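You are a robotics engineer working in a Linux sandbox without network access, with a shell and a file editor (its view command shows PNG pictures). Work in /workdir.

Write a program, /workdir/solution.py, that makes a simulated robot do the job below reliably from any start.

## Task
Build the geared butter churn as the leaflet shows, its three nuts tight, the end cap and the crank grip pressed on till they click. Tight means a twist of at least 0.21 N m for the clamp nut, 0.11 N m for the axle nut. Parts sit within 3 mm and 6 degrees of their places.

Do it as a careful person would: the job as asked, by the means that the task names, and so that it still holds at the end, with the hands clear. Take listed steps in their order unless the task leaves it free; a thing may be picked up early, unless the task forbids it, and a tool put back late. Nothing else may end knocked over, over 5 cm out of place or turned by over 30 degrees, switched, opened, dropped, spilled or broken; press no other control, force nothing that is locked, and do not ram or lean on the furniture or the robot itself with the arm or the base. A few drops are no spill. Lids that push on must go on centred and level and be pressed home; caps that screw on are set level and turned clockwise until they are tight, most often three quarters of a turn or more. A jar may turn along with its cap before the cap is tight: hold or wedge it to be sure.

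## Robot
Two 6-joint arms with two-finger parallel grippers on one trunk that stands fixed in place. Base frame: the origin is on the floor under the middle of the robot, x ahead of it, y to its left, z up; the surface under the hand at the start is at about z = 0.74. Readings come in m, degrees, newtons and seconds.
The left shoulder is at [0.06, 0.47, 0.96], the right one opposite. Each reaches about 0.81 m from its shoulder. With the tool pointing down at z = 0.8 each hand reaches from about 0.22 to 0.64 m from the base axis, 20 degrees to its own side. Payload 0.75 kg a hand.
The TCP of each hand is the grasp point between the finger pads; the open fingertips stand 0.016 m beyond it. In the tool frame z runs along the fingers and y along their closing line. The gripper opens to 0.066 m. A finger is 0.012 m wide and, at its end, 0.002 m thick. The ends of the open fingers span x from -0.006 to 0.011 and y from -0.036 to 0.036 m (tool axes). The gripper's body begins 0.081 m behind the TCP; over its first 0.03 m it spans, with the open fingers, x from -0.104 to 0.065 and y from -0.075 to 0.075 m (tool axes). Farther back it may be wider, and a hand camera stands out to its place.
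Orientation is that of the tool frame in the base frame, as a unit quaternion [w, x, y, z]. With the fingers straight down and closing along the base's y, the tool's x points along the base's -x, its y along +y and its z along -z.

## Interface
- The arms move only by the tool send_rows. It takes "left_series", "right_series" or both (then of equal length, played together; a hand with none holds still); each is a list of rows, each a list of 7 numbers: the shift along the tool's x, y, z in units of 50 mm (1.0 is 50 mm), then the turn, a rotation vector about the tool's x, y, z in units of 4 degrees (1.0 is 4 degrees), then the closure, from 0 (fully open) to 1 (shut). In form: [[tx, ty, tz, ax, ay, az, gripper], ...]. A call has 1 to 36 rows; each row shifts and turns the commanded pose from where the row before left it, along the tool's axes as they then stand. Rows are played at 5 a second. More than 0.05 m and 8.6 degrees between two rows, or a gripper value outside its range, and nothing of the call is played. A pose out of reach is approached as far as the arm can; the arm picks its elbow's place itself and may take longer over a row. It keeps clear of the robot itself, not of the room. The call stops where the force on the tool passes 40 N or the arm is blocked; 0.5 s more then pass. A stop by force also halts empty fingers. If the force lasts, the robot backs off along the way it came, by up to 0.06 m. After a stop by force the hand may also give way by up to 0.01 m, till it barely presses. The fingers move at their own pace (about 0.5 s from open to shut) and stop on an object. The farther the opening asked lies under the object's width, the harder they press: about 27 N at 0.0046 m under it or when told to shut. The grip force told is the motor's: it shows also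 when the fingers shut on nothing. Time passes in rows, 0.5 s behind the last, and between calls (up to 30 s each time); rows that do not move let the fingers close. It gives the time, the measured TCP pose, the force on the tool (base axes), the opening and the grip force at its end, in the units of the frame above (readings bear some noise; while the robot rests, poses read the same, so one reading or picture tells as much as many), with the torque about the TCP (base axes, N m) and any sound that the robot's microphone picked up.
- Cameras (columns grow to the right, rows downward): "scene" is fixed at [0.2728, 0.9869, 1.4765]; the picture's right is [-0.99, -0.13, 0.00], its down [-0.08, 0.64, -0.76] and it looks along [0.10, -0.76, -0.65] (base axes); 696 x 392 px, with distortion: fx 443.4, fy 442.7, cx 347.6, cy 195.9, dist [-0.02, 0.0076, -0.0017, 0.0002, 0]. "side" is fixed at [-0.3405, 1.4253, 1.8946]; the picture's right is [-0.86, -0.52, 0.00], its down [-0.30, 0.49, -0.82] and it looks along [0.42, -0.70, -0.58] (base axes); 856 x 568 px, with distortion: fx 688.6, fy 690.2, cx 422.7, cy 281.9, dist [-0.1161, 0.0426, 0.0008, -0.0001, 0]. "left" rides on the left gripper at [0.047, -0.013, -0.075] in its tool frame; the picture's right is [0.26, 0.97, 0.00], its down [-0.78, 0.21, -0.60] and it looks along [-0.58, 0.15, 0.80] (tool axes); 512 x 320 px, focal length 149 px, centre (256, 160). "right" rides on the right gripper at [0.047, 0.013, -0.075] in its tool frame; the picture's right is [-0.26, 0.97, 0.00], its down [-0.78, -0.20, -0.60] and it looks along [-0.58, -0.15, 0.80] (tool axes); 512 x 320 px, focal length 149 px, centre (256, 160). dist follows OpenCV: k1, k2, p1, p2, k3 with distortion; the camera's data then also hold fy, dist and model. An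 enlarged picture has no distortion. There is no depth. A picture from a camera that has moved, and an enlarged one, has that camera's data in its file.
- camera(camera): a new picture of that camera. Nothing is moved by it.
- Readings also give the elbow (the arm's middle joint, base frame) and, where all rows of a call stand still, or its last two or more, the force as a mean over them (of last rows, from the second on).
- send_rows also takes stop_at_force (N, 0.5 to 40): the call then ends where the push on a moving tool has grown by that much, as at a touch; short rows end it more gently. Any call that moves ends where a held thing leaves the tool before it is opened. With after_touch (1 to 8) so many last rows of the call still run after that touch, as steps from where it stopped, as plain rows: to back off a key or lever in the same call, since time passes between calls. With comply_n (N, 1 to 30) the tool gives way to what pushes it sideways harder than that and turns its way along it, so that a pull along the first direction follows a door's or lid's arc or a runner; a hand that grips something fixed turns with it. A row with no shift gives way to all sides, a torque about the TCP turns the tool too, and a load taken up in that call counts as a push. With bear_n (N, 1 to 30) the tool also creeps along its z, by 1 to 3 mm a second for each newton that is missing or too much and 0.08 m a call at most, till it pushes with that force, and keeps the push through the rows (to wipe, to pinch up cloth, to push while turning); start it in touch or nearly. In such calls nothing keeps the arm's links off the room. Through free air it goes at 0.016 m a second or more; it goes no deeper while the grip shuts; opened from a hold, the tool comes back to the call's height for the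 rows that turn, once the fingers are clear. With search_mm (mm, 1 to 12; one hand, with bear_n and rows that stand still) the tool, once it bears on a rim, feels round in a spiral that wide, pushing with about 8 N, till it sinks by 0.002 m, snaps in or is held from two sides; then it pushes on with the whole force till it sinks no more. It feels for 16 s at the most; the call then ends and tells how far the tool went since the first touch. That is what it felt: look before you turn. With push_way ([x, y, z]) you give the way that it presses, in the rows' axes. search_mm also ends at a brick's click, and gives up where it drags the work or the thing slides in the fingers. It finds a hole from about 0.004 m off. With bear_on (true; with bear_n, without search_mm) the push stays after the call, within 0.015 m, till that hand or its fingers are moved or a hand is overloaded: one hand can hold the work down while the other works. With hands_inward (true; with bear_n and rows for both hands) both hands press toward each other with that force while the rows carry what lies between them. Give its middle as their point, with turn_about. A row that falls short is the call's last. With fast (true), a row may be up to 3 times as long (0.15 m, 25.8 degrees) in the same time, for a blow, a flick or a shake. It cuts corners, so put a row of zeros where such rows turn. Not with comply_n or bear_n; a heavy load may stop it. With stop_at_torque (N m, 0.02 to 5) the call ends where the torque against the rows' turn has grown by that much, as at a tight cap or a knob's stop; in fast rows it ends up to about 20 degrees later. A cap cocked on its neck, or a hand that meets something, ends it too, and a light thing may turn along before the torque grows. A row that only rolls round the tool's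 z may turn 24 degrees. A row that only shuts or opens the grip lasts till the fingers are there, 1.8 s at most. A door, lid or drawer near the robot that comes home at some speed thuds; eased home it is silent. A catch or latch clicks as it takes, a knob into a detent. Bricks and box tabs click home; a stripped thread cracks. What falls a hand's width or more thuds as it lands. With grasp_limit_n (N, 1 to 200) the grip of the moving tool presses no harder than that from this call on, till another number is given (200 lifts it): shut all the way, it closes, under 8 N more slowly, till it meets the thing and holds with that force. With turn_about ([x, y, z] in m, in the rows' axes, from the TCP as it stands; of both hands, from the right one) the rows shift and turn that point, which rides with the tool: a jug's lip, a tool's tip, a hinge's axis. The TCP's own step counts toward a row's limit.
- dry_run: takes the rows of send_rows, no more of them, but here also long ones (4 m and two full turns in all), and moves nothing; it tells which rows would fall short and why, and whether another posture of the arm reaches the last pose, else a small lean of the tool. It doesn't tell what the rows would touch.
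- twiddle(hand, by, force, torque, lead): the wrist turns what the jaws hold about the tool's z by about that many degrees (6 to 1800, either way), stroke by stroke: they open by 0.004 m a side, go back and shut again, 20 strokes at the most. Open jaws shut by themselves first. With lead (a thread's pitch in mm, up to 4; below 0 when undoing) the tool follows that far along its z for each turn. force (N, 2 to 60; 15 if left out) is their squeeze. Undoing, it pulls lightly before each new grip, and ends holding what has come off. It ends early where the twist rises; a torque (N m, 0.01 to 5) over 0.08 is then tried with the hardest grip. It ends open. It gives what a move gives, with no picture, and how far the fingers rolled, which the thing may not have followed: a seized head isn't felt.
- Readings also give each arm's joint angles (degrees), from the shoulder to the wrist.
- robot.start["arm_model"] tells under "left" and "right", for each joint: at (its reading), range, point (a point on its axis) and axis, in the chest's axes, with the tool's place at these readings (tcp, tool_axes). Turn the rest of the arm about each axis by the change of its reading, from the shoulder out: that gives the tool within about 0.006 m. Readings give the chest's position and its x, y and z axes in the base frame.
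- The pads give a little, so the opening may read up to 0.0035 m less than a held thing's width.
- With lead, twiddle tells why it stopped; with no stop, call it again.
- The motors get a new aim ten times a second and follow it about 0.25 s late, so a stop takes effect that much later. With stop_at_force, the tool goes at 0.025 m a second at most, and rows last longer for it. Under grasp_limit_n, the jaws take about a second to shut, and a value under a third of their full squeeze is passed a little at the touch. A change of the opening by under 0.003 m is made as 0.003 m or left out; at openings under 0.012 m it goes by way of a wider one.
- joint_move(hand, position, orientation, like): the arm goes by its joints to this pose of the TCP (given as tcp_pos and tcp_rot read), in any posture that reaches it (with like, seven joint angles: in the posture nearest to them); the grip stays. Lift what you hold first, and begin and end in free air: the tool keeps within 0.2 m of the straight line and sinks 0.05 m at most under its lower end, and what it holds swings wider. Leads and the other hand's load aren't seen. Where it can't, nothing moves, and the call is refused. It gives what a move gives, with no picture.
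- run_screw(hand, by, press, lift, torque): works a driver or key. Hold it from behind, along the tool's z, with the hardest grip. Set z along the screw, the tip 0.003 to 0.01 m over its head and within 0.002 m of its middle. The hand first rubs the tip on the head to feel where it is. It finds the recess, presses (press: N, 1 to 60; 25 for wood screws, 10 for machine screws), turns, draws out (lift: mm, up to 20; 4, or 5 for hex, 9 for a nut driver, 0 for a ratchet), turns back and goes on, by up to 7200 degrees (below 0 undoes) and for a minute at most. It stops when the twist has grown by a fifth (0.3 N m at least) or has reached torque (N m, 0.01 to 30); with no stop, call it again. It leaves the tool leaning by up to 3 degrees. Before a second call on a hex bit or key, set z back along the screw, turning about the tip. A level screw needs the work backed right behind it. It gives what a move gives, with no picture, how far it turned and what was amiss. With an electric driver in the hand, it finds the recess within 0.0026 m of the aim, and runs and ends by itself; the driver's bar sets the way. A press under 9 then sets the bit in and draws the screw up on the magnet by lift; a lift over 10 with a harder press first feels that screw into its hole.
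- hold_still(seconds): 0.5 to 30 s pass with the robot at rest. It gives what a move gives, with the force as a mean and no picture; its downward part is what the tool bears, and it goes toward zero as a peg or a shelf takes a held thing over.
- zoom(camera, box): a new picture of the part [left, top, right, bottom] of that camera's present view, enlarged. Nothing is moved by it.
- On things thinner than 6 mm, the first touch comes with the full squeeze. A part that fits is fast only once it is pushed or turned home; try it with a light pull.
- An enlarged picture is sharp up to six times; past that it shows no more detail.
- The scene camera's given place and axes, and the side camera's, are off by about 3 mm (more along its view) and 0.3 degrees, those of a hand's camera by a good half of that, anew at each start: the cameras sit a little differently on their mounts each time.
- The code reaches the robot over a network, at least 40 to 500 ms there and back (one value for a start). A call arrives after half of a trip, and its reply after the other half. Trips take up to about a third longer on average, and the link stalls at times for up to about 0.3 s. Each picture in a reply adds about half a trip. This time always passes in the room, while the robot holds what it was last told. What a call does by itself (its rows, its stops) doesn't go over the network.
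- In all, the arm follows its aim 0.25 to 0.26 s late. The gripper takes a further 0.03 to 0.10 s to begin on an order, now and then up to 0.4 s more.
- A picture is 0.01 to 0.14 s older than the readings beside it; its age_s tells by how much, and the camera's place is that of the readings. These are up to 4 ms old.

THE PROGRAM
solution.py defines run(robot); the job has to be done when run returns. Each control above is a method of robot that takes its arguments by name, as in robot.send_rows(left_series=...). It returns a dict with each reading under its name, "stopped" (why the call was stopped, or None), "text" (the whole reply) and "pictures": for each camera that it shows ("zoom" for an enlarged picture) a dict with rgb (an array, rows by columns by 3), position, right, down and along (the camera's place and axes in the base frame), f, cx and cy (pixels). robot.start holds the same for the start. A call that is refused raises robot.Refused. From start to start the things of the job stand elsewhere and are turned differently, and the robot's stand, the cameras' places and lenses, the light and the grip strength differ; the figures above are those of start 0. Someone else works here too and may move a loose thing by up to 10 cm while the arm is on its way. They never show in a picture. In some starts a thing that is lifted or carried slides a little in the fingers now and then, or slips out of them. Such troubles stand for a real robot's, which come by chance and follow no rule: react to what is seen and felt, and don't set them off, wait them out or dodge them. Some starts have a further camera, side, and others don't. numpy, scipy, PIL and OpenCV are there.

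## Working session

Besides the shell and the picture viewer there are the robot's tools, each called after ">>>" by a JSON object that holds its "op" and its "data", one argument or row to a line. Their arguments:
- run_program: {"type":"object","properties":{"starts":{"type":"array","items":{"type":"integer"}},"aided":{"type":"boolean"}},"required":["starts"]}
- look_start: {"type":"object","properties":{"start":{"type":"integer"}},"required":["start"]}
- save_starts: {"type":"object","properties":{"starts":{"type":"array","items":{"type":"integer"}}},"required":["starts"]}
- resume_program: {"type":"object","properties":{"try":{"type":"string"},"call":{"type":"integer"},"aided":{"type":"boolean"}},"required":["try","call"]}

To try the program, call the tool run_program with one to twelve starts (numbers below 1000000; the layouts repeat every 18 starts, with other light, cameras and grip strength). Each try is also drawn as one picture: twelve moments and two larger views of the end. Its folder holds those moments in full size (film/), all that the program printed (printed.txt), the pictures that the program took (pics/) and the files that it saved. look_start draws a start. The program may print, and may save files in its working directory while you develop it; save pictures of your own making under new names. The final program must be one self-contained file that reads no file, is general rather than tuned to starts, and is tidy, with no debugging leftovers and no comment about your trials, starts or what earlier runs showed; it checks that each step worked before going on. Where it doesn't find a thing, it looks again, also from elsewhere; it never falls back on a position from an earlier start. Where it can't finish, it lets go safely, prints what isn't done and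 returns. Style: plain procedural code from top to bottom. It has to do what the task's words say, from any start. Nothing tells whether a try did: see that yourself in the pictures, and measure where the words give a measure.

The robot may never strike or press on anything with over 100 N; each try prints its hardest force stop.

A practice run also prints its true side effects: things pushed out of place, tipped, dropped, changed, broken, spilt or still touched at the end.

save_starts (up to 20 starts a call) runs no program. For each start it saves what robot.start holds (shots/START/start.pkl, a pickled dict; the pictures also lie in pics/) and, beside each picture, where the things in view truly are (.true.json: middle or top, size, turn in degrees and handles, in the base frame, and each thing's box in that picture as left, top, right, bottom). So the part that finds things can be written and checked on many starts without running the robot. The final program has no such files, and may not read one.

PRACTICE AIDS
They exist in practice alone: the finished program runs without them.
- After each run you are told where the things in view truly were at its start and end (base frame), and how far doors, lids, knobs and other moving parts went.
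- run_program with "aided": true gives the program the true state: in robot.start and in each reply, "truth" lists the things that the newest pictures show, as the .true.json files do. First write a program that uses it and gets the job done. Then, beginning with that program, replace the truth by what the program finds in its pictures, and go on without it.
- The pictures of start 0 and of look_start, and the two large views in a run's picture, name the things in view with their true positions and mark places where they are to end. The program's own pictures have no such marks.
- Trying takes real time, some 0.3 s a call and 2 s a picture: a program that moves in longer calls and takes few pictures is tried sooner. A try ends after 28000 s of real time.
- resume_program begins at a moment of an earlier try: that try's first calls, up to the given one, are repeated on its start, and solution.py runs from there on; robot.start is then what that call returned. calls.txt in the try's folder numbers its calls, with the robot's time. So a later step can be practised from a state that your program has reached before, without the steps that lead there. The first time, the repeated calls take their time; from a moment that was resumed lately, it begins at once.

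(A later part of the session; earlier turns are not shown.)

```bash
cd /workdir; python3 -c "
import json,pickle
for s in range(18):
    d=pickle.load(open(f'shots/{s}/start.pkl','rb'))
    print('== start',s, list(d['pictures']), d['left_tcp_pos'], d['right_tcp_pos'], d['chest position'], d['arm_model']['left']['point'][1], d['pictures']['scene']['position'], d['pictures']['scene']['rgb'].shape, d['pictures']['scene']['f'])
    T={}
    for c in d['pictures']:
        for t in json.load(open(f'shots/{s}/pics/000_{c}.true.json'))['things']:
            T[(t['name'],tuple(t['centre']))]=t
    for k,t in T.items(): print('   ',t['name'],t['centre'],t['size'],t['yaw'],t['tilt'],t['foot_top_z'])
"
```

```text
== start 0 ['scene', 'right', 'left', 'side'] [0.4227, 0.3015, 1.022] [0.3439, -0.0758, 1.0097] [0.0002, 0.0, 0.96] [0.06, 0.47, 0.0] [0.2728 0.9869 1.4765] (392, 696, 3) 443.4
    churn stand [0.454, 0.229, 0.814] [0.18, 0.124, 0.147] -85.0 0 [0.74, 0.887]
    churn jar [0.627, 0.451, 0.795] [0.1, 0.1, 0.11] 114.0 0 [0.74, 0.85]
    churn paddle [0.422, 0.591, 0.816] [0.08, 0.08, 0.151] 21.0 0 [0.74, 0.891]
    seal ring [0.636, 0.203, 0.746] [0.104, 0.104, 0.012] -142.0 0 [0.74, 0.752]
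    gear plate [0.538, 0.028, 0.771] [0.172, 0.12, 0.063] -90.0 0 [0.74, 0.803]
    shaft bush [0.575, 0.347, 0.748] [0.024, 0.023, 0.016] 125.0 0 [0.74, 0.756]
    small gear [0.295, 0.221, 0.749] [0.035, 0.035, 0.018] -172.0 0 [0.74, 0.758]
    large gear [0.361, -0.253, 0.754] [0.075, 0.075, 0.028] -15.0 0 [0.74, 0.768]
    clamp nut [0.311, 0.314, 0.748] [0.028, 0.027, 0.016] -61.0 0 [0.74, 0.756]
    clamp nut [0.397, 0.002, 0.748] [0.028, 0.027, 0.016] 97.0 0 [0.74, 0.756]
    axle nut [0.284, 0.071, 0.748] [0.025, 0.024, 0.016] 123.0 0 [0.74, 0.756]
    end cap [0.387, 0.427, 0.747] [0.016, 0.016, 0.015] -54.0 0 [0.74, 0.755]
    crank grip [0.432, -0.119, 0.751] [0.023, 0.023, 0.048] -132.0 87 [0.738, 0.764]
    leaflet [0.732, -0.122, 0.873] [0.42, 0.193, 0.265] -86.0 0 [0.74, 1.005]
== start 1 ['scene', 'right', 'left', 'side'] [0.3359, 0.1093, 0.9806] [0.3892, -0.2402, 1.0155] [-0.0, -0.0, 0.9601] [0.06, 0.47, 0.0] [0.7407 0.719  1.5453] (392, 696, 3) 367.7
    churn stand [0.568, 0.074, 0.814] [0.18, 0.124, 0.147] -91.0 0 [0.74, 0.887]
    churn jar [0.542, 0.241, 0.795] [0.1, 0.1, 0.11] -84.0 0 [0.74, 0.85]
    churn paddle [0.65, 0.438, 0.816] [0.08, 0.08, 0.151] 60.0 0 [0.74, 0.891]
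    seal ring [0.371, 0.24, 0.746] [0.104, 0.104, 0.012] -112.0 0 [0.74, 0.752]
    gear plate [0.559, -0.162, 0.771] [0.172, 0.12, 0.063] -63.0 0 [0.74, 0.803]
    shaft bush [0.53, 0.46, 0.748] [0.024, 0.023, 0.016] 180.0 0 [0.74, 0.756]
    small gear [0.396, -0.321, 0.749] [0.035, 0.035, 0.018] -39.0 0 [0.74, 0.758]
    large gear [0.348, -0.062, 0.754] [0.075, 0.075, 0.028] 109.0 0 [0.74, 0.768]
    clamp nut [0.429, 0.139, 0.748] [0.028, 0.027, 0.016] 13.0 0 [0.74, 0.756]
    clamp nut [0.411, 0.051, 0.748] [0.028, 0.027, 0.016] -166.0 0 [0.74, 0.756]
    axle nut [0.507, -0.308, 0.748] [0.025, 0.024, 0.016] 65.0 0 [0.74, 0.756]
    end cap [0.535, 0.377, 0.747] [0.016, 0.016, 0.015] 42.0 0 [0.74, 0.755]
    crank grip [0.401, -0.425, 0.751] [0.023, 0.023, 0.048] 51.0 87 [0.738, 0.764]
== start 2 ['scene', 'right', 'left', 'side'] [0.4262, 0.2903, 0.9998] [0.284, -0.0482, 1.0536] [-0.0, -0.0, 0.96] [0.06, 0.47, 0.0] [ 0.3731 -0.4125  1.6896] (392, 696, 3) 398.4
    churn stand [0.444, 0.188, 0.814] [0.18, 0.124, 0.147] 86.0 0 [0.74, 0.887]
    churn jar [0.66, 0.293, 0.795] [0.1, 0.1, 0.11] -86.0 0 [0.74, 0.85]
    churn paddle [0.386, 0.534, 0.816] [0.08, 0.08, 0.151] -48.0 0 [0.74, 0.891]
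    seal ring [0.41, 0.393, 0.746] [0.104, 0.104, 0.012] -87.0 0 [0.74, 0.752]
    gear plate [0.46, -0.035, 0.771] [0.172, 0.12, 0.063] -99.0 0 [0.74, 0.803]
    shaft bush [0.316, 0.158, 0.748] [0.024, 0.023, 0.016] 41.0 0 [0.74, 0.756]
    small gear [0.311, 0.082, 0.749] [0.035, 0.035, 0.018] -93.0 0 [0.74, 0.758]
    large gear [0.287, -0.061, 0.754] [0.075, 0.075, 0.028] -178.0 0 [0.74, 0.768]
    clamp nut [0.566, 0.047, 0.748] [0.028, 0.027, 0.016] -6.0 0 [0.74, 0.756]
    clamp nut [0.624, 0.119, 0.748] [0.028, 0.027, 0.016] -112.0 0 [0.74, 0.756]
    axle nut [0.458, -0.25, 0.748] [0.025, 0.024, 0.016] 89.0 0 [0.74, 0.756]
    end cap [0.606, 0.443, 0.747] [0.016, 0.016, 0.015] 135.0 0 [0.74, 0.755]
    crank grip [0.475, -0.192, 0.751] [0.023, 0.023, 0.048] 78.0 87 [0.738, 0.764]
== start 3 ['scene', 'right', 'left', 'side'] [0.3438, 0.2382, 1.0569] [0.3508, -0.0245, 0.9988] [0.0, 0.0, 0.9599] [0.06, 0.47, 0.0] [-0.0115  0.9067  1.4799] (392, 696, 3) 506.2
    churn stand [0.426, 0.159, 0.814] [0.18, 0.124, 0.147] -91.0 0 [0.74, 0.887]
    churn jar [0.514, 0.381, 0.795] [0.1, 0.1, 0.11] -151.0 0 [0.74, 0.85]
    churn paddle [0.551, 0.596, 0.816] [0.08, 0.08, 0.151] 15.0 0 [0.74, 0.891]
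    seal ring [0.328, 0.398, 0.746] [0.104, 0.104, 0.012] 24.0 0 [0.74, 0.752]
    gear plate [0.505, -0.041, 0.771] [0.172, 0.12, 0.063] -2.0 0 [0.74, 0.803]
    shaft bush [0.235, 0.243, 0.748] [0.024, 0.023, 0.016] -166.0 0 [0.74, 0.756]
    small gear [0.302, -0.048, 0.749] [0.035, 0.035, 0.018] 124.0 0 [0.74, 0.758]
    large gear [0.53, -0.249, 0.754] [0.075, 0.075, 0.028] -78.0 0 [0.74, 0.768]
    clamp nut [0.324, 0.196, 0.748] [0.028, 0.027, 0.016] -59.0 0 [0.74, 0.756]
    clamp nut [0.544, 0.157, 0.748] [0.028, 0.027, 0.016] -35.0 0 [0.74, 0.756]
    axle nut [0.304, 0.141, 0.748] [0.025, 0.024, 0.016] 174.0 0 [0.74, 0.756]
    end cap [0.352, 0.569, 0.747] [0.016, 0.016, 0.015] -57.0 0 [0.74, 0.755]
    crank grip [0.286, -0.146, 0.751] [0.023, 0.023, 0.048] 11.0 87 [0.738, 0.764]
    leaflet [0.754, -0.101, 0.873] [0.42, 0.193, 0.265] -94.0 0 [0.74, 1.005]
== start 4 ['scene', 'right', 'left', 'side'] [0.357, 0.2187, 1.0667] [0.3266, -0.1331, 0.9896] [-0.0001, -0.0001, 0.9601] [0.06, 0.47, 0.0] [0.3081 0.7789 1.3741] (392, 696, 3) 516.0
    churn stand [0.489, -0.007, 0.814] [0.18, 0.124, 0.147] -89.0 0 [0.74, 0.887]
    churn jar [0.596, 0.215, 0.795] [0.1, 0.1, 0.11] 52.0 0 [0.74, 0.85]
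    churn paddle [0.519, 0.369, 0.816] [0.08, 0.08, 0.151] -179.0 0 [0.74, 0.891]
    seal ring [0.395, 0.268, 0.746] [0.104, 0.104, 0.012] -77.0 0 [0.74, 0.752]
    gear plate [0.513, -0.197, 0.771] [0.172, 0.12, 0.063] -2.0 0 [0.74, 0.803]
    shaft bush [0.371, 0.117, 0.748] [0.024, 0.023, 0.016] 65.0 0 [0.74, 0.756]
    small gear [0.374, -0.018, 0.749] [0.035, 0.035, 0.018] -35.0 0 [0.74, 0.758]
    large gear [0.462, -0.358, 0.754] [0.075, 0.075, 0.028] -86.0 0 [0.74, 0.768]
    clamp nut [0.65, 0.096, 0.748] [0.028, 0.027, 0.016] 35.0 0 [0.74, 0.756]
    clamp nut [0.358, 0.058, 0.748] [0.028, 0.027, 0.016] -46.0 0 [0.74, 0.756]
    axle nut [0.358, -0.277, 0.748] [0.025, 0.024, 0.016] -23.0 0 [0.74, 0.756]
    end cap [0.36, 0.158, 0.747] [0.016, 0.016, 0.015] 78.0 0 [0.74, 0.755]
    crank grip [0.37, -0.147, 0.751] [0.023, 0.023, 0.048] -160.0 87 [0.738, 0.764]
== start 5 ['scene', 'right', 'left', 'side'] [0.3672, 0.1997, 0.9885] [0.2617, -0.1227, 1.0812] [-0.0001, 0.0, 0.96] [0.06, 0.47, 0.0] [0.8533 0.4303 1.5943] (392, 696, 3) 449.0
    churn stand [0.51, 0.033, 0.814] [0.18, 0.124, 0.147] -83.0 0 [0.74, 0.887]
    churn jar [0.65, 0.228, 0.795] [0.1, 0.1, 0.11] 67.0 0 [0.74, 0.85]
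    churn paddle [0.508, 0.372, 0.816] [0.08, 0.08, 0.151] 176.0 0 [0.74, 0.891]
    seal ring [0.314, 0.131, 0.746] [0.104, 0.104, 0.012] -170.0 0 [0.74, 0.752]
    gear plate [0.532, -0.248, 0.771] [0.172, 0.12, 0.063] -76.0 0 [0.74, 0.803]
    shaft bush [0.338, 0.358, 0.748] [0.024, 0.023, 0.016] 34.0 0 [0.74, 0.756]
    small gear [0.37, -0.228, 0.749] [0.035, 0.035, 0.018] 71.0 0 [0.74, 0.758]
    large gear [0.293, -0.162, 0.754] [0.075, 0.075, 0.028] 90.0 0 [0.74, 0.768]
    clamp nut [0.365, -0.011, 0.748] [0.028, 0.027, 0.016] -69.0 0 [0.74, 0.756]
    clamp nut [0.336, 0.284, 0.748] [0.028, 0.027, 0.016] 94.0 0 [0.74, 0.756]
    axle nut [0.372, -0.128, 0.748] [0.025, 0.024, 0.016] 114.0 0 [0.74, 0.756]
    end cap [0.266, 0.034, 0.747] [0.016, 0.016, 0.015] 133.0 0 [0.74, 0.755]
    crank grip [0.482, -0.121, 0.751] [0.023, 0.023, 0.048] 7.0 87 [0.738, 0.764]
== start 6 ['scene', 'right', 'left', 'side'] [0.3336, 0.1184, 1.0282] [0.3083, -0.1738, 1.0818] [0.0001, -0.0002, 0.9599] [0.06, 0.47, 0.0] [ 0.8976 -0.4596  1.5522] (392, 696, 3) 390.7
    churn stand [0.5, -0.015, 0.814] [0.18, 0.124, 0.147] -87.0 0 [0.74, 0.887]
    churn jar [0.598, 0.223, 0.795] [0.1, 0.1, 0.11] 6.0 0 [0.74, 0.85]
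    churn paddle [0.437, 0.455, 0.816] [0.08, 0.08, 0.151] 62.0 0 [0.74, 0.891]
    seal ring [0.446, 0.316, 0.746] [0.104, 0.104, 0.012] 97.0 0 [0.74, 0.752]
    gear plate [0.518, -0.242, 0.771] [0.172, 0.12, 0.063] -55.0 0 [0.74, 0.803]
    shaft bush [0.634, 0.029, 0.748] [0.024, 0.023, 0.016] 110.0 0 [0.74, 0.756]
    small gear [0.35, -0.085, 0.749] [0.035, 0.035, 0.018] 107.0 0 [0.74, 0.758]
    large gear [0.35, -0.227, 0.754] [0.075, 0.075, 0.028] -73.0 0 [0.74, 0.768]
    clamp nut [0.633, -0.066, 0.748] [0.028, 0.027, 0.016] 114.0 0 [0.74, 0.756]
    clamp nut [0.286, -0.04, 0.748] [0.028, 0.027, 0.016] 13.0 0 [0.74, 0.756]
    axle nut [0.277, -0.32, 0.748] [0.025, 0.024, 0.016] -78.0 0 [0.74, 0.756]
    end cap [0.322, 0.038, 0.747] [0.016, 0.016, 0.015] 65.0 0 [0.74, 0.755]
    crank grip [0.345, -0.402, 0.751] [0.023, 0.023, 0.048] -168.0 87 [0.738, 0.764]
== start 7 ['scene', 'right', 'left', 'side'] [0.3255, 0.1388, 0.9953] [0.3428, -0.0811, 1.0261] [0.0001, 0.0001, 0.9599] [0.06, 0.47, 0.0] [0.1876 0.848  1.4575] (392, 696, 3) 396.8
    churn stand [0.543, 0.051, 0.814] [0.18, 0.124, 0.147] 68.0 0 [0.74, 0.887]
    churn jar [0.727, 0.158, 0.795] [0.1, 0.1, 0.11] 155.0 0 [0.74, 0.85]
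    churn paddle [0.335, 0.523, 0.816] [0.08, 0.08, 0.151] 112.0 0 [0.74, 0.891]
    seal ring [0.494, 0.269, 0.746] [0.104, 0.104, 0.012] -161.0 0 [0.74, 0.752]
    gear plate [0.528, -0.174, 0.771] [0.172, 0.12, 0.063] 73.0 0 [0.74, 0.803]
    shaft bush [0.332, 0.26, 0.748] [0.024, 0.023, 0.016] -179.0 0 [0.74, 0.756]
    small gear [0.417, 0.041, 0.749] [0.035, 0.035, 0.018] 170.0 0 [0.74, 0.758]
    large gear [0.324, 0.004, 0.754] [0.075, 0.075, 0.028] 179.0 0 [0.74, 0.768]
    clamp nut [0.391, 0.4, 0.748] [0.028, 0.027, 0.016] -117.0 0 [0.74, 0.756]
    clamp nut [0.371, 0.132, 0.748] [0.028, 0.027, 0.016] -67.0 0 [0.74, 0.756]
    axle nut [0.357, -0.117, 0.748] [0.025, 0.024, 0.016] -131.0 0 [0.74, 0.756]
    end cap [0.363, 0.344, 0.747] [0.016, 0.016, 0.015] 139.0 0 [0.74, 0.755]
    crank grip [0.472, -0.317, 0.751] [0.023, 0.023, 0.048] -174.0 87 [0.736, 0.765]
== start 8 ['scene', 'right', 'left', 'side'] [0.2635, 0.1207, 1.0843] [0.2801, -0.0713, 1.0707] [-0.0, -0.0, 0.9599] [0.06, 0.47, 0.0] [ 0.0973 -0.8059  1.3988] (392, 696, 3) 497.4
    churn stand [0.43, 0.05, 0.814] [0.18, 0.124, 0.147] -90.0 0 [0.74, 0.887]
    churn jar [0.596, 0.086, 0.795] [0.1, 0.1, 0.11] 86.0 0 [0.74, 0.85]
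    churn paddle [0.397, 0.39, 0.816] [0.08, 0.08, 0.151] -7.0 0 [0.74, 0.891]
    seal ring [0.382, 0.256, 0.746] [0.104, 0.104, 0.012] -65.0 0 [0.74, 0.752]
    gear plate [0.491, -0.242, 0.771] [0.172, 0.12, 0.063] -85.0 0 [0.74, 0.803]
    shaft bush [0.221, 0.048, 0.748] [0.024, 0.023, 0.016] -40.0 0 [0.74, 0.756]
    small gear [0.303, 0.075, 0.749] [0.035, 0.035, 0.018] 32.0 0 [0.74, 0.758]
    large gear [0.289, -0.139, 0.754] [0.075, 0.075, 0.028] -10.0 0 [0.74, 0.768]
    clamp nut [0.555, 0.197, 0.748] [0.028, 0.027, 0.016] -23.0 0 [0.74, 0.756]
    clamp nut [0.523, -0.119, 0.748] [0.028, 0.027, 0.016] -108.0 0 [0.74, 0.756]
    axle nut [0.362, -0.34, 0.748] [0.025, 0.024, 0.016] -46.0 0 [0.74, 0.756]
    end cap [0.624, 0.328, 0.747] [0.016, 0.016, 0.015] -70.0 0 [0.74, 0.755]
    crank grip [0.408, -0.111, 0.751] [0.023, 0.023, 0.048] -41.0 87 [0.738, 0.764]
== start 9 ['scene', 'right', 'left', 'side'] [0.4211, 0.2472, 0.9843] [0.3386, -0.0972, 1.015] [0.0, -0.0, 0.9601] [0.06, 0.47, 0.0] [0.9144 0.658  1.5806] (392, 696, 3) 410.5
    churn stand [0.576, 0.056, 0.814] [0.18, 0.124, 0.147] -125.0 0 [0.74, 0.887]
    churn jar [0.677, 0.263, 0.795] [0.1, 0.1, 0.11] -134.0 0 [0.74, 0.85]
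    churn paddle [0.379, 0.48, 0.816] [0.08, 0.08, 0.151] 94.0 0 [0.74, 0.891]
    seal ring [0.5, 0.35, 0.746] [0.104, 0.104, 0.012] -116.0 0 [0.74, 0.752]
    gear plate [0.594, -0.186, 0.771] [0.172, 0.12, 0.063] 81.0 0 [0.74, 0.803]
    shaft bush [0.355, 0.334, 0.748] [0.024, 0.023, 0.016] -34.0 0 [0.74, 0.756]
    small gear [0.4, 0.139, 0.749] [0.035, 0.035, 0.018] -93.0 0 [0.74, 0.758]
    large gear [0.336, -0.098, 0.754] [0.075, 0.075, 0.028] -87.0 0 [0.74, 0.768]
    clamp nut [0.455, 0.21, 0.748] [0.028, 0.027, 0.016] -86.0 0 [0.74, 0.756]
    clamp nut [0.478, -0.228, 0.748] [0.028, 0.027, 0.016] -96.0 0 [0.74, 0.756]
    axle nut [0.418, -0.025, 0.748] [0.025, 0.024, 0.016] -113.0 0 [0.74, 0.756]
    end cap [0.678, 0.43, 0.747] [0.016, 0.016, 0.015] -105.0 0 [0.74, 0.755]
    crank grip [0.473, -0.092, 0.751] [0.023, 0.023, 0.048] 30.0 87 [0.738, 0.764]
== start 10 ['scene', 'right', 'left', 'side'] [0.3498, 0.0415, 0.9524] [0.3565, -0.3382, 1.0029] [0.0, 0.0001, 0.96] [0.06, 0.47, 0.0] [0.1754 1.1204 1.622 ] (392, 696, 3) 516.0
    churn stand [0.475, -0.038, 0.814] [0.18, 0.124, 0.147] -91.0 0 [0.74, 0.887]
    churn jar [0.658, 0.109, 0.795] [0.1, 0.1, 0.11] 27.0 0 [0.74, 0.85]
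    churn paddle [0.63, 0.286, 0.816] [0.08, 0.08, 0.151] -15.0 0 [0.74, 0.891]
    seal ring [0.385, 0.177, 0.746] [0.104, 0.104, 0.012] -59.0 0 [0.74, 0.752]
    gear plate [0.55, -0.294, 0.771] [0.172, 0.12, 0.063] -11.0 0 [0.74, 0.803]
    shaft bush [0.35, 0.042, 0.748] [0.024, 0.023, 0.016] -127.0 0 [0.74, 0.756]
    small gear [0.371, -0.079, 0.749] [0.035, 0.035, 0.018] 71.0 0 [0.74, 0.758]
    large gear [0.392, -0.192, 0.754] [0.075, 0.075, 0.028] -17.0 0 [0.74, 0.768]
    clamp nut [0.477, 0.305, 0.748] [0.028, 0.027, 0.016] -136.0 0 [0.74, 0.756]
    clamp nut [0.297, -0.298, 0.748] [0.028, 0.027, 0.016] -14.0 0 [0.74, 0.756]
    axle nut [0.299, -0.055, 0.748] [0.025, 0.024, 0.016] 18.0 0 [0.74, 0.756]
    end cap [0.308, 0.409, 0.747] [0.016, 0.016, 0.015] 39.0 0 [0.74, 0.755]
    crank grip [0.385, -0.341, 0.751] [0.023, 0.023, 0.048] -174.0 87 [0.736, 0.765]
== start 11 ['scene', 'right', 'left', 'side'] [0.2988, 0.1907, 1.0808] [0.2802, -0.0678, 1.0545] [-0.0001, 0.0001, 0.9599] [0.06, 0.47, 0.0] [0.7872 0.4352 1.6993] (392, 696, 3) 455.1
    churn stand [0.576, 0.087, 0.814] [0.18, 0.124, 0.147] -96.0 0 [0.74, 0.887]
    churn jar [0.358, 0.401, 0.795] [0.1, 0.1, 0.11] -71.0 0 [0.74, 0.85]
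    churn paddle [0.622, 0.362, 0.816] [0.08, 0.08, 0.151] -86.0 0 [0.74, 0.891]
    seal ring [0.325, 0.235, 0.746] [0.104, 0.104, 0.012] -75.0 0 [0.74, 0.752]
    gear plate [0.531, -0.152, 0.771] [0.172, 0.12, 0.063] -75.0 0 [0.74, 0.803]
    shaft bush [0.41, -0.072, 0.748] [0.024, 0.023, 0.016] 26.0 0 [0.74, 0.756]
    small gear [0.456, 0.062, 0.749] [0.035, 0.035, 0.018] 108.0 0 [0.74, 0.758]
    large gear [0.283, -0.045, 0.754] [0.075, 0.075, 0.028] 168.0 0 [0.74, 0.768]
    clamp nut [0.267, 0.037, 0.748] [0.028, 0.027, 0.016] 37.0 0 [0.74, 0.756]
    clamp nut [0.394, 0.038, 0.748] [0.028, 0.027, 0.016] 116.0 0 [0.74, 0.756]
    axle nut [0.598, -0.354, 0.748] [0.025, 0.024, 0.016] 156.0 0 [0.74, 0.756]
    end cap [0.334, 0.101, 0.747] [0.016, 0.016, 0.015] -112.0 0 [0.74, 0.755]
    crank grip [0.363, -0.199, 0.751] [0.023, 0.023, 0.048] -109.0 86 [0.735, 0.767]
== start 12 ['scene', 'right', 'left', 'side'] [0.43, 0.2965, 0.9867] [0.3324, -0.1173, 0.9826] [-0.0001, 0.0, 0.96] [0.06, 0.47, 0.0] [0.1589 0.9027 1.5032] (392, 696, 3) 459.3
    churn stand [0.566, 0.186, 0.814] [0.18, 0.124, 0.147] -2.0 0 [0.74, 0.887]
    churn jar [0.673, 0.355, 0.795] [0.1, 0.1, 0.11] -4.0 0 [0.74, 0.85]
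    churn paddle [0.453, 0.518, 0.816] [0.08, 0.08, 0.151] 81.0 0 [0.74, 0.891]
    seal ring [0.353, 0.316, 0.746] [0.104, 0.104, 0.012] 68.0 0 [0.74, 0.752]
    gear plate [0.536, -0.142, 0.771] [0.172, 0.12, 0.063] -171.0 0 [0.74, 0.803]
    shaft bush [0.51, 0.371, 0.748] [0.024, 0.023, 0.016] -41.0 0 [0.74, 0.756]
    small gear [0.395, 0.052, 0.749] [0.035, 0.035, 0.018] 36.0 0 [0.74, 0.758]
    large gear [0.332, -0.067, 0.754] [0.075, 0.075, 0.028] -3.0 0 [0.74, 0.768]
    clamp nut [0.485, -0.018, 0.748] [0.028, 0.027, 0.016] -86.0 0 [0.74, 0.756]
    clamp nut [0.27, -0.179, 0.748] [0.028, 0.027, 0.016] 36.0 0 [0.74, 0.756]
    axle nut [0.457, 0.05, 0.748] [0.025, 0.024, 0.016] 8.0 0 [0.74, 0.756]
    end cap [0.375, 0.103, 0.747] [0.016, 0.016, 0.015] -61.0 0 [0.74, 0.755]
    crank grip [0.476, -0.265, 0.751] [0.023, 0.023, 0.048] 47.0 87 [0.738, 0.764]
== start 13 ['scene', 'right', 'left', 'side'] [0.3681, 0.1973, 1.0185] [0.3259, -0.136, 1.0241] [-0.0002, 0.0001, 0.96] [0.06, 0.47, 0.0] [-0.2764  0.6383  1.9169] (392, 696, 3) 516.0
    churn stand [0.456, 0.007, 0.814] [0.18, 0.124, 0.147] -83.0 0 [0.74, 0.887]
    churn jar [0.555, 0.184, 0.795] [0.1, 0.1, 0.11] -17.0 0 [0.74, 0.85]
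    churn paddle [0.433, 0.309, 0.816] [0.08, 0.08, 0.151] -169.0 0 [0.74, 0.891]
    seal ring [0.296, 0.412, 0.746] [0.104, 0.104, 0.012] -87.0 0 [0.74, 0.752]
    gear plate [0.465, -0.209, 0.771] [0.172, 0.12, 0.063] 37.0 0 [0.74, 0.803]
    shaft bush [0.255, -0.075, 0.748] [0.024, 0.023, 0.016] -31.0 0 [0.74, 0.756]
    small gear [0.33, 0.134, 0.749] [0.035, 0.035, 0.018] -21.0 0 [0.74, 0.758]
    large gear [0.268, -0.383, 0.754] [0.075, 0.075, 0.028] -145.0 0 [0.74, 0.768]
    clamp nut [0.233, -0.22, 0.748] [0.028, 0.027, 0.016] 88.0 0 [0.74, 0.756]
    clamp nut [0.319, 0.03, 0.748] [0.028, 0.027, 0.016] -46.0 0 [0.74, 0.756]
    axle nut [0.415, -0.361, 0.748] [0.025, 0.024, 0.016] 168.0 0 [0.74, 0.756]
    end cap [0.559, 0.305, 0.747] [0.016, 0.016, 0.015] 5.0 0 [0.74, 0.755]
    crank grip [0.478, -0.477, 0.751] [0.023, 0.023, 0.048] 108.0 87 [0.738, 0.764]
    leaflet [0.707, -0.251, 0.873] [0.42, 0.193, 0.265] -92.0 0 [0.74, 1.005]
== start 14 ['scene', 'right', 'left', 'side'] [0.4718, 0.3185, 0.9887] [0.3264, -0.134, 1.0284] [-0.0001, 0.0002, 0.96] [0.06, 0.47, 0.0] [0.9595 0.7174 1.4809] (392, 696, 3) 480.5
    churn stand [0.595, 0.05, 0.814] [0.18, 0.124, 0.147] 76.0 0 [0.74, 0.887]
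    churn jar [0.572, 0.491, 0.795] [0.1, 0.1, 0.11] 177.0 0 [0.74, 0.85]
    churn paddle [0.404, 0.558, 0.816] [0.08, 0.08, 0.151] 47.0 0 [0.74, 0.891]
    seal ring [0.423, 0.342, 0.746] [0.104, 0.104, 0.012] -130.0 0 [0.74, 0.752]
    gear plate [0.577, -0.157, 0.771] [0.172, 0.12, 0.063] -92.0 0 [0.74, 0.803]
    shaft bush [0.66, 0.376, 0.748] [0.024, 0.023, 0.016] -129.0 0 [0.74, 0.756]
    small gear [0.385, 0.112, 0.749] [0.035, 0.035, 0.018] -106.0 0 [0.74, 0.758]
    large gear [0.449, -0.357, 0.754] [0.075, 0.075, 0.028] 87.0 0 [0.74, 0.768]
    clamp nut [0.43, -0.007, 0.748] [0.028, 0.027, 0.016] -25.0 0 [0.74, 0.756]
    clamp nut [0.417, -0.082, 0.748] [0.028, 0.027, 0.016] 136.0 0 [0.74, 0.756]
    axle nut [0.443, -0.152, 0.748] [0.025, 0.024, 0.016] 87.0 0 [0.74, 0.756]
    end cap [0.355, 0.198, 0.747] [0.016, 0.016, 0.015] -125.0 0 [0.74, 0.755]
    crank grip [0.353, -0.182, 0.751] [0.023, 0.023, 0.048] -174.0 87 [0.736, 0.765]
== start 15 ['scene', 'right', 'left', 'side'] [0.4099, 0.2107, 0.9982] [0.271, -0.1001, 1.0672] [-0.0, -0.0002, 0.96] [0.06, 0.47, 0.0] [ 0.0868 -0.7707  1.4106] (392, 696, 3) 458.2
    churn stand [0.466, 0.015, 0.814] [0.18, 0.124, 0.147] 92.0 0 [0.74, 0.887]
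    churn jar [0.492, 0.197, 0.795] [0.1, 0.1, 0.11] 121.0 0 [0.74, 0.85]
    churn paddle [0.535, 0.403, 0.816] [0.08, 0.08, 0.151] -178.0 0 [0.74, 0.891]
    seal ring [0.382, 0.356, 0.746] [0.104, 0.104, 0.012] -62.0 0 [0.74, 0.752]
    gear plate [0.542, -0.185, 0.771] [0.172, 0.12, 0.063] 0.0 0 [0.74, 0.803]
    shaft bush [0.34, 0.246, 0.748] [0.024, 0.023, 0.016] 158.0 0 [0.74, 0.756]
    small gear [0.618, 0.114, 0.749] [0.035, 0.035, 0.018] -29.0 0 [0.74, 0.758]
    large gear [0.374, -0.239, 0.754] [0.075, 0.075, 0.028] 19.0 0 [0.74, 0.768]
    clamp nut [0.302, 0.042, 0.748] [0.028, 0.027, 0.016] -169.0 0 [0.74, 0.756]
    clamp nut [0.434, -0.334, 0.748] [0.028, 0.027, 0.016] -30.0 0 [0.74, 0.756]
    axle nut [0.362, -0.392, 0.748] [0.025, 0.024, 0.016] 18.0 0 [0.74, 0.756]
    end cap [0.669, 0.126, 0.747] [0.016, 0.016, 0.015] 105.0 0 [0.74, 0.755]
    crank grip [0.27, -0.045, 0.751] [0.023, 0.023, 0.048] -156.0 86 [0.735, 0.766]
== start 16 ['scene', 'right', 'left', 'side'] [0.3059, 0.1783, 1.0609] [0.3322, -0.1191, 1.0343] [-0.0001, 0.0001, 0.96] [0.06, 0.47, 0.0] [0.2384 0.8385 1.4012] (392, 696, 3) 448.3
    churn stand [0.439, 0.091, 0.814] [0.18, 0.124, 0.147] -99.0 0 [0.74, 0.887]
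    churn jar [0.559, 0.271, 0.795] [0.1, 0.1, 0.11] -159.0 0 [0.74, 0.85]
    churn paddle [0.352, 0.46, 0.816] [0.08, 0.08, 0.151] -22.0 0 [0.74, 0.891]
    seal ring [0.309, 0.324, 0.746] [0.104, 0.104, 0.012] -75.0 0 [0.74, 0.752]
    gear plate [0.515, -0.115, 0.771] [0.172, 0.12, 0.063] -84.0 0 [0.74, 0.803]
    shaft bush [0.337, -0.035, 0.748] [0.024, 0.023, 0.016] 84.0 0 [0.74, 0.756]
    small gear [0.322, 0.128, 0.749] [0.035, 0.035, 0.018] 8.0 0 [0.74, 0.758]
    large gear [0.313, -0.291, 0.754] [0.075, 0.075, 0.028] -170.0 0 [0.74, 0.768]
    clamp nut [0.436, 0.246, 0.748] [0.028, 0.027, 0.016] -178.0 0 [0.74, 0.756]
    clamp nut [0.404, -0.173, 0.748] [0.028, 0.027, 0.016] 171.0 0 [0.74, 0.756]
    axle nut [0.393, -0.275, 0.748] [0.025, 0.024, 0.016] -155.0 0 [0.74, 0.756]
    end cap [0.654, 0.348, 0.747] [0.016, 0.016, 0.015] -66.0 0 [0.74, 0.755]
    crank grip [0.307, -0.106, 0.751] [0.023, 0.023, 0.048] -167.0 87 [0.736, 0.765]
== start 17 ['scene', 'right', 'left', 'side'] [0.4116, 0.2035, 0.9841] [0.3902, -0.1448, 0.9537] [-0.0, 0.0001, 0.96] [0.06, 0.47, 0.0] [ 0.9419 -0.2864  1.6487] (392, 696, 3) 366.6
    churn stand [0.528, 0.04, 0.814] [0.18, 0.124, 0.147] -107.0 0 [0.74, 0.887]
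    churn jar [0.641, 0.235, 0.795] [0.1, 0.1, 0.11] 117.0 0 [0.74, 0.85]
    churn paddle [0.457, 0.412, 0.816] [0.08, 0.08, 0.151] -94.0 0 [0.74, 0.891]
    seal ring [0.39, 0.236, 0.746] [0.104, 0.104, 0.012] 68.0 0 [0.74, 0.752]
    gear plate [0.562, -0.183, 0.771] [0.172, 0.12, 0.063] -87.0 0 [0.74, 0.803]
    shaft bush [0.309, -0.009, 0.748] [0.024, 0.023, 0.016] 13.0 0 [0.74, 0.756]
    small gear [0.621, -0.359, 0.749] [0.035, 0.035, 0.018] -61.0 0 [0.74, 0.758]
    large gear [0.373, -0.235, 0.754] [0.075, 0.075, 0.028] -62.0 0 [0.74, 0.768]
    clamp nut [0.671, 0.119, 0.748] [0.028, 0.027, 0.016] -68.0 0 [0.74, 0.756]
    clamp nut [0.323, 0.088, 0.748] [0.028, 0.027, 0.016] -162.0 0 [0.74, 0.756]
    axle nut [0.659, 0.062, 0.748] [0.025, 0.024, 0.016] -147.0 0 [0.74, 0.756]
    end cap [0.401, 0.342, 0.747] [0.016, 0.016, 0.015] -141.0 0 [0.74, 0.755]
    crank grip [0.404, -0.113, 0.751] [0.023, 0.023, 0.048] 132.0 87 [0.738, 0.764]
    leaflet [0.825, -0.147, 0.873] [0.42, 0.193, 0.265] -82.0 0 [0.74, 1.005]
```

```bash
cd /workdir; python3 -c "
from PIL import Image
import pickle
for k in range(3):
    W=Image.new('RGB',(1400,1200))
    for i in range(6):
        s=k*6+i
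        d=pickle.load(open(f'shots/{s}/start.pkl','rb'))
        im=Image.fromarray(d['pictures']['scene']['rgb']); im.thumbnail((700,400))
        W.paste(im,((i%2)*700,(i//2)*400))
    W.save(f'/tmp/sc{k}.png')
"
```

```text
(no output)
```

View /tmp/sc0.png

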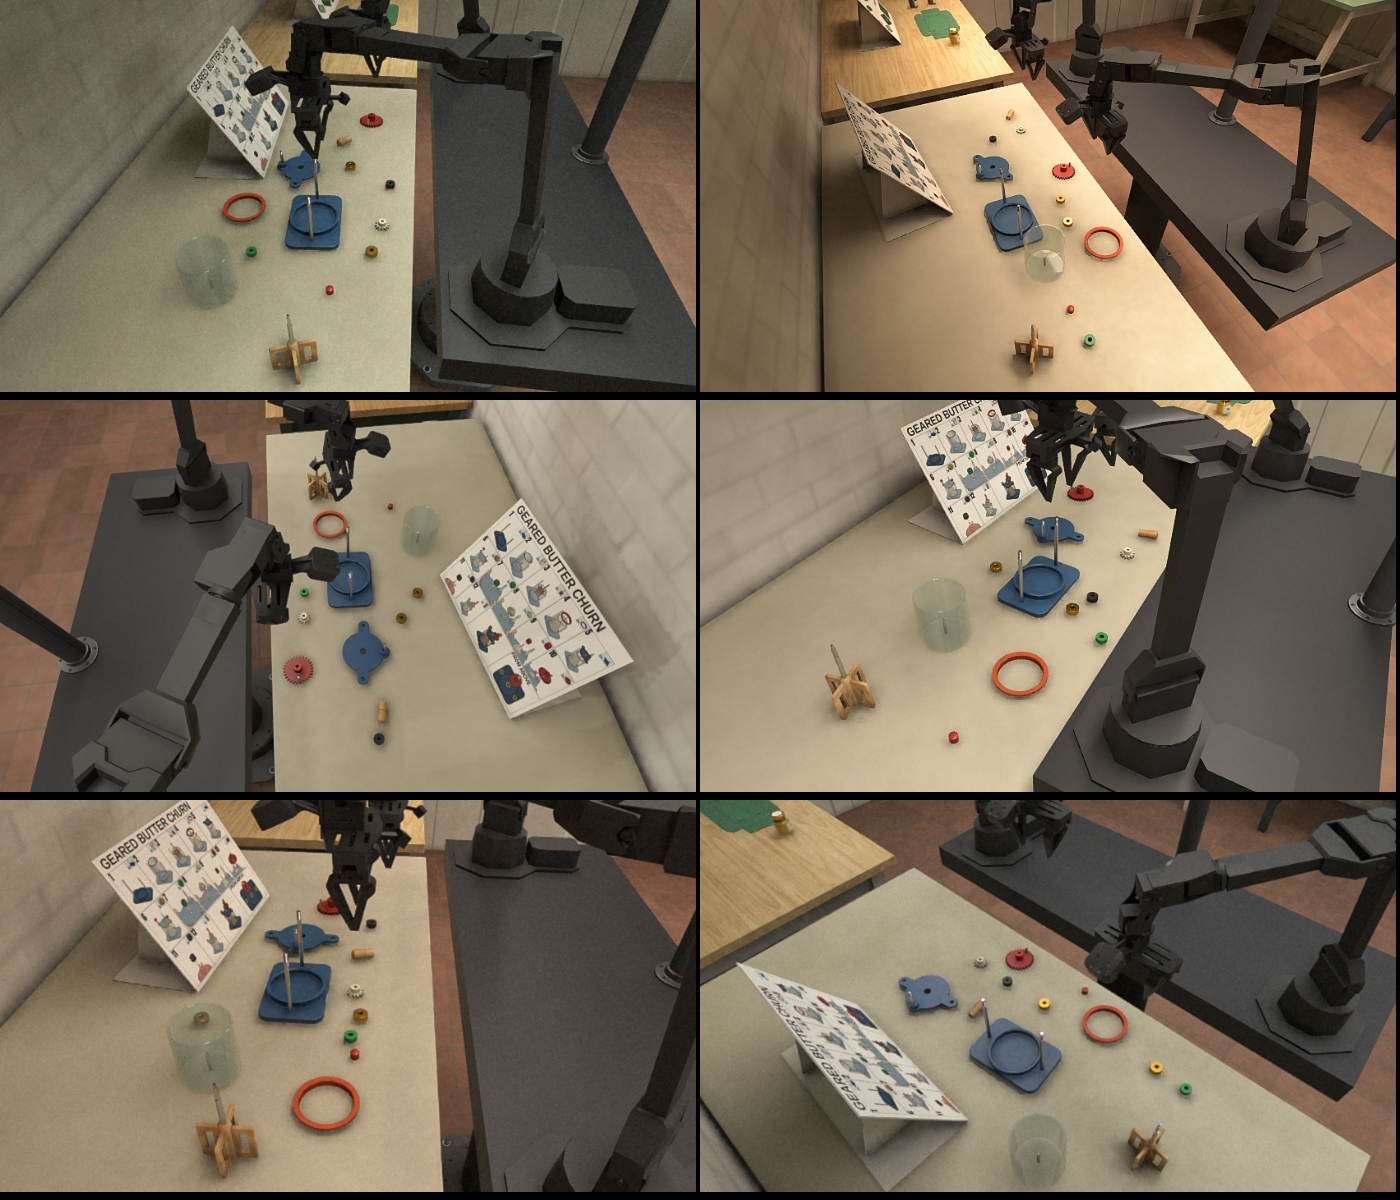

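View /tmp/sc1.png

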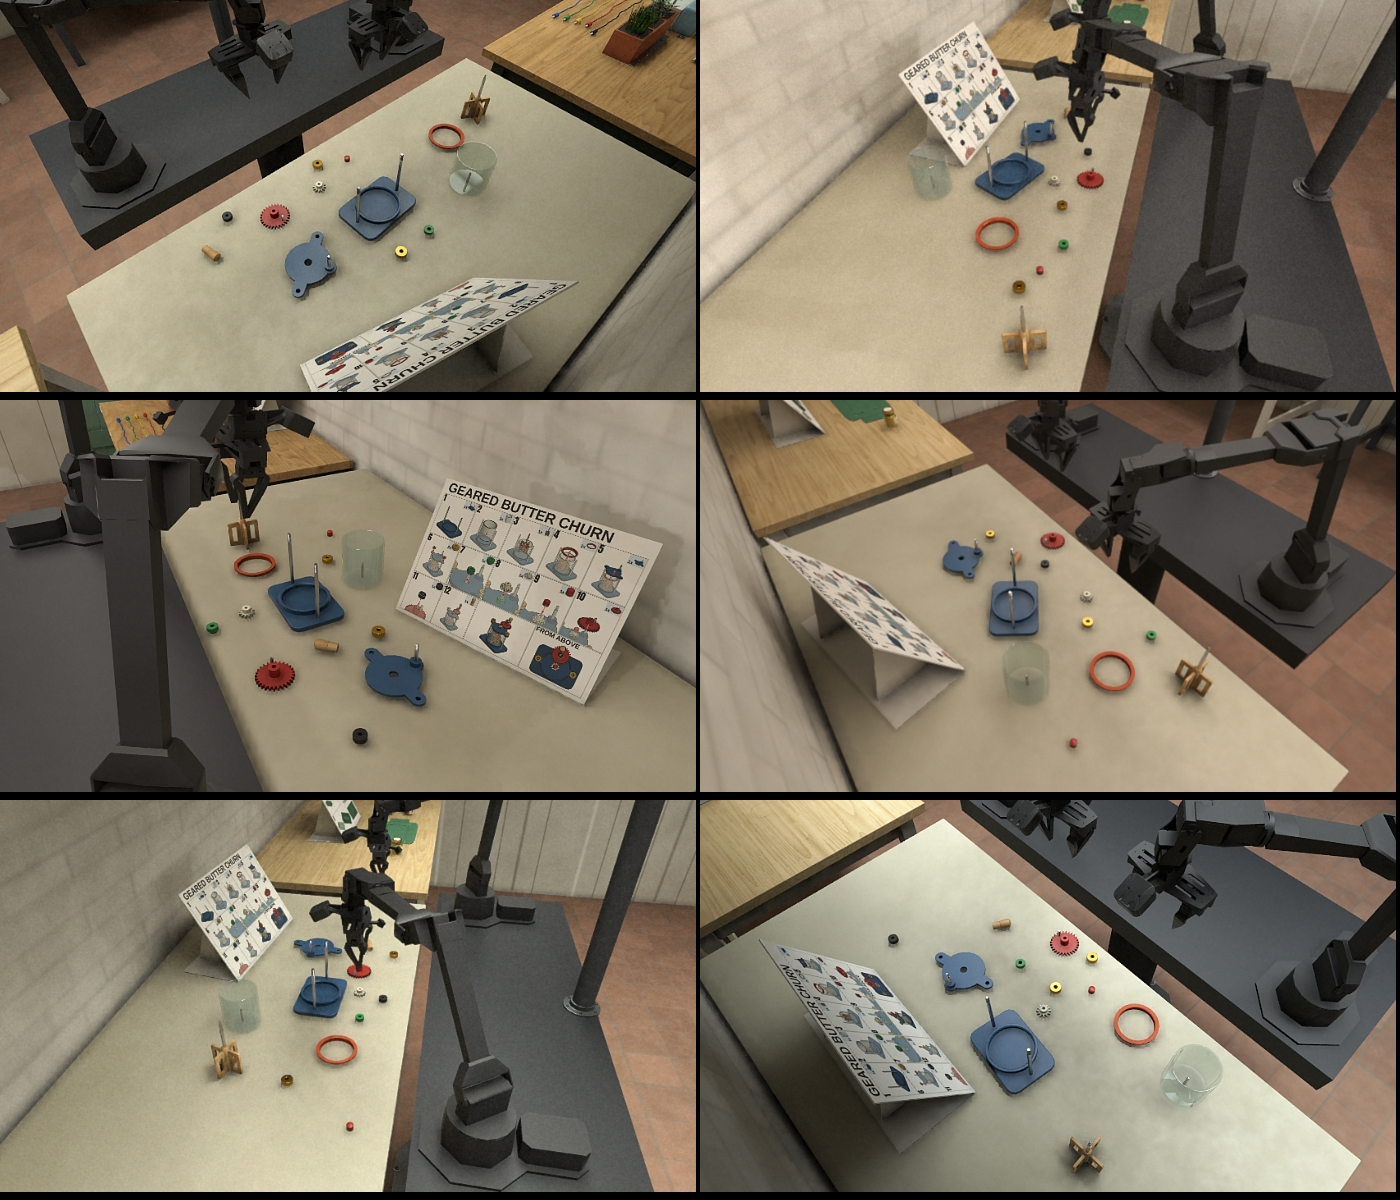

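View /tmp/sc2.png

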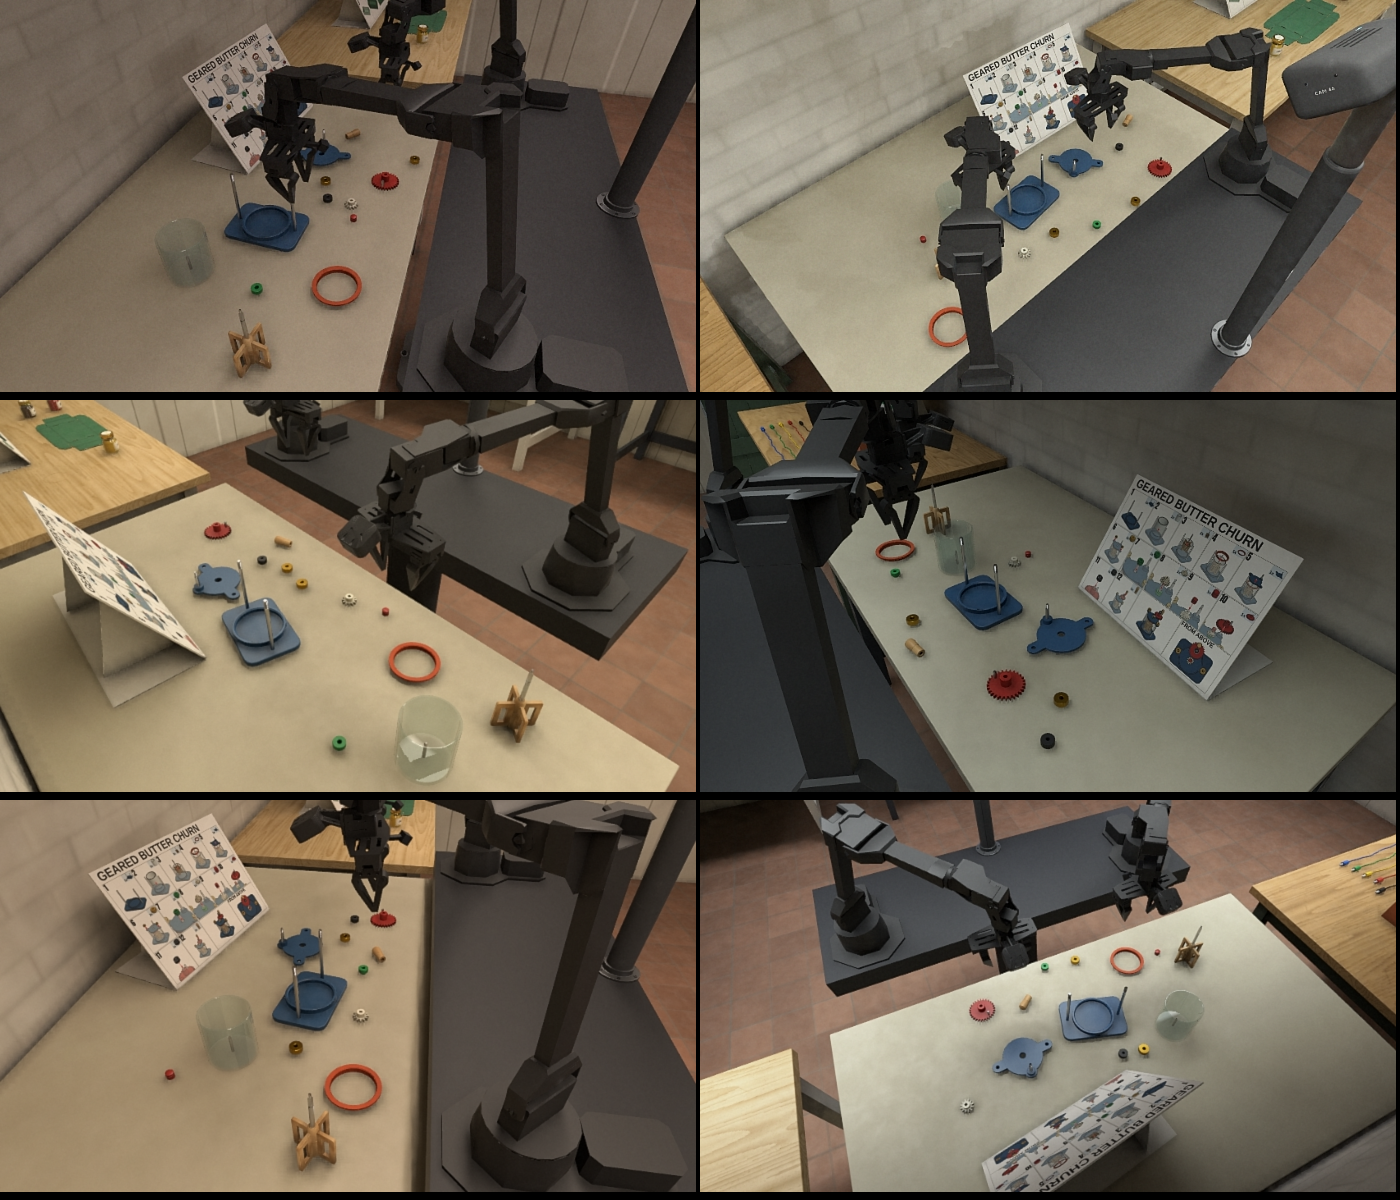

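```bash
cd /workdir; cat > solution.py <<'E'
import numpy as np
from PIL import Image
def run(robot):
    s=robot.start
    print(s.keys())
    def z(cam,box,name):
        r=robot.zoom(camera=cam,box=box)
        p=r['pictures']['zoom']
        print(name,{k:(v if k!='rgb' else v.shape) for k,v in p.items()}, r['text'], r.keys())
        Image.fromarray(p['rgb']).save(name+'.png')
    z('scene',[390,70,670,310],'leaf')
    for i,(x,y) in enumerate([(400,75),(520,90),(390,150),(500,170),(480,215),(390,190),(550,130)]):
        z('scene',[x,y,x+130,y+95],'leaf%d'%i)
    z('scene',[260,120,360,240],'stand')
    z('scene',[330,120,400,200],'jar')
    z('scene',[350,230,440,320],'plate')
    z('scene',[245,245,305,300],'lgear')
    z('scene',[200,190,270,240],'sgear')
    z('scene',[305,215,395,260],'grip')
    z('scene',[215,90,290,185],'paddle')
E
```

```text
(no output)
```

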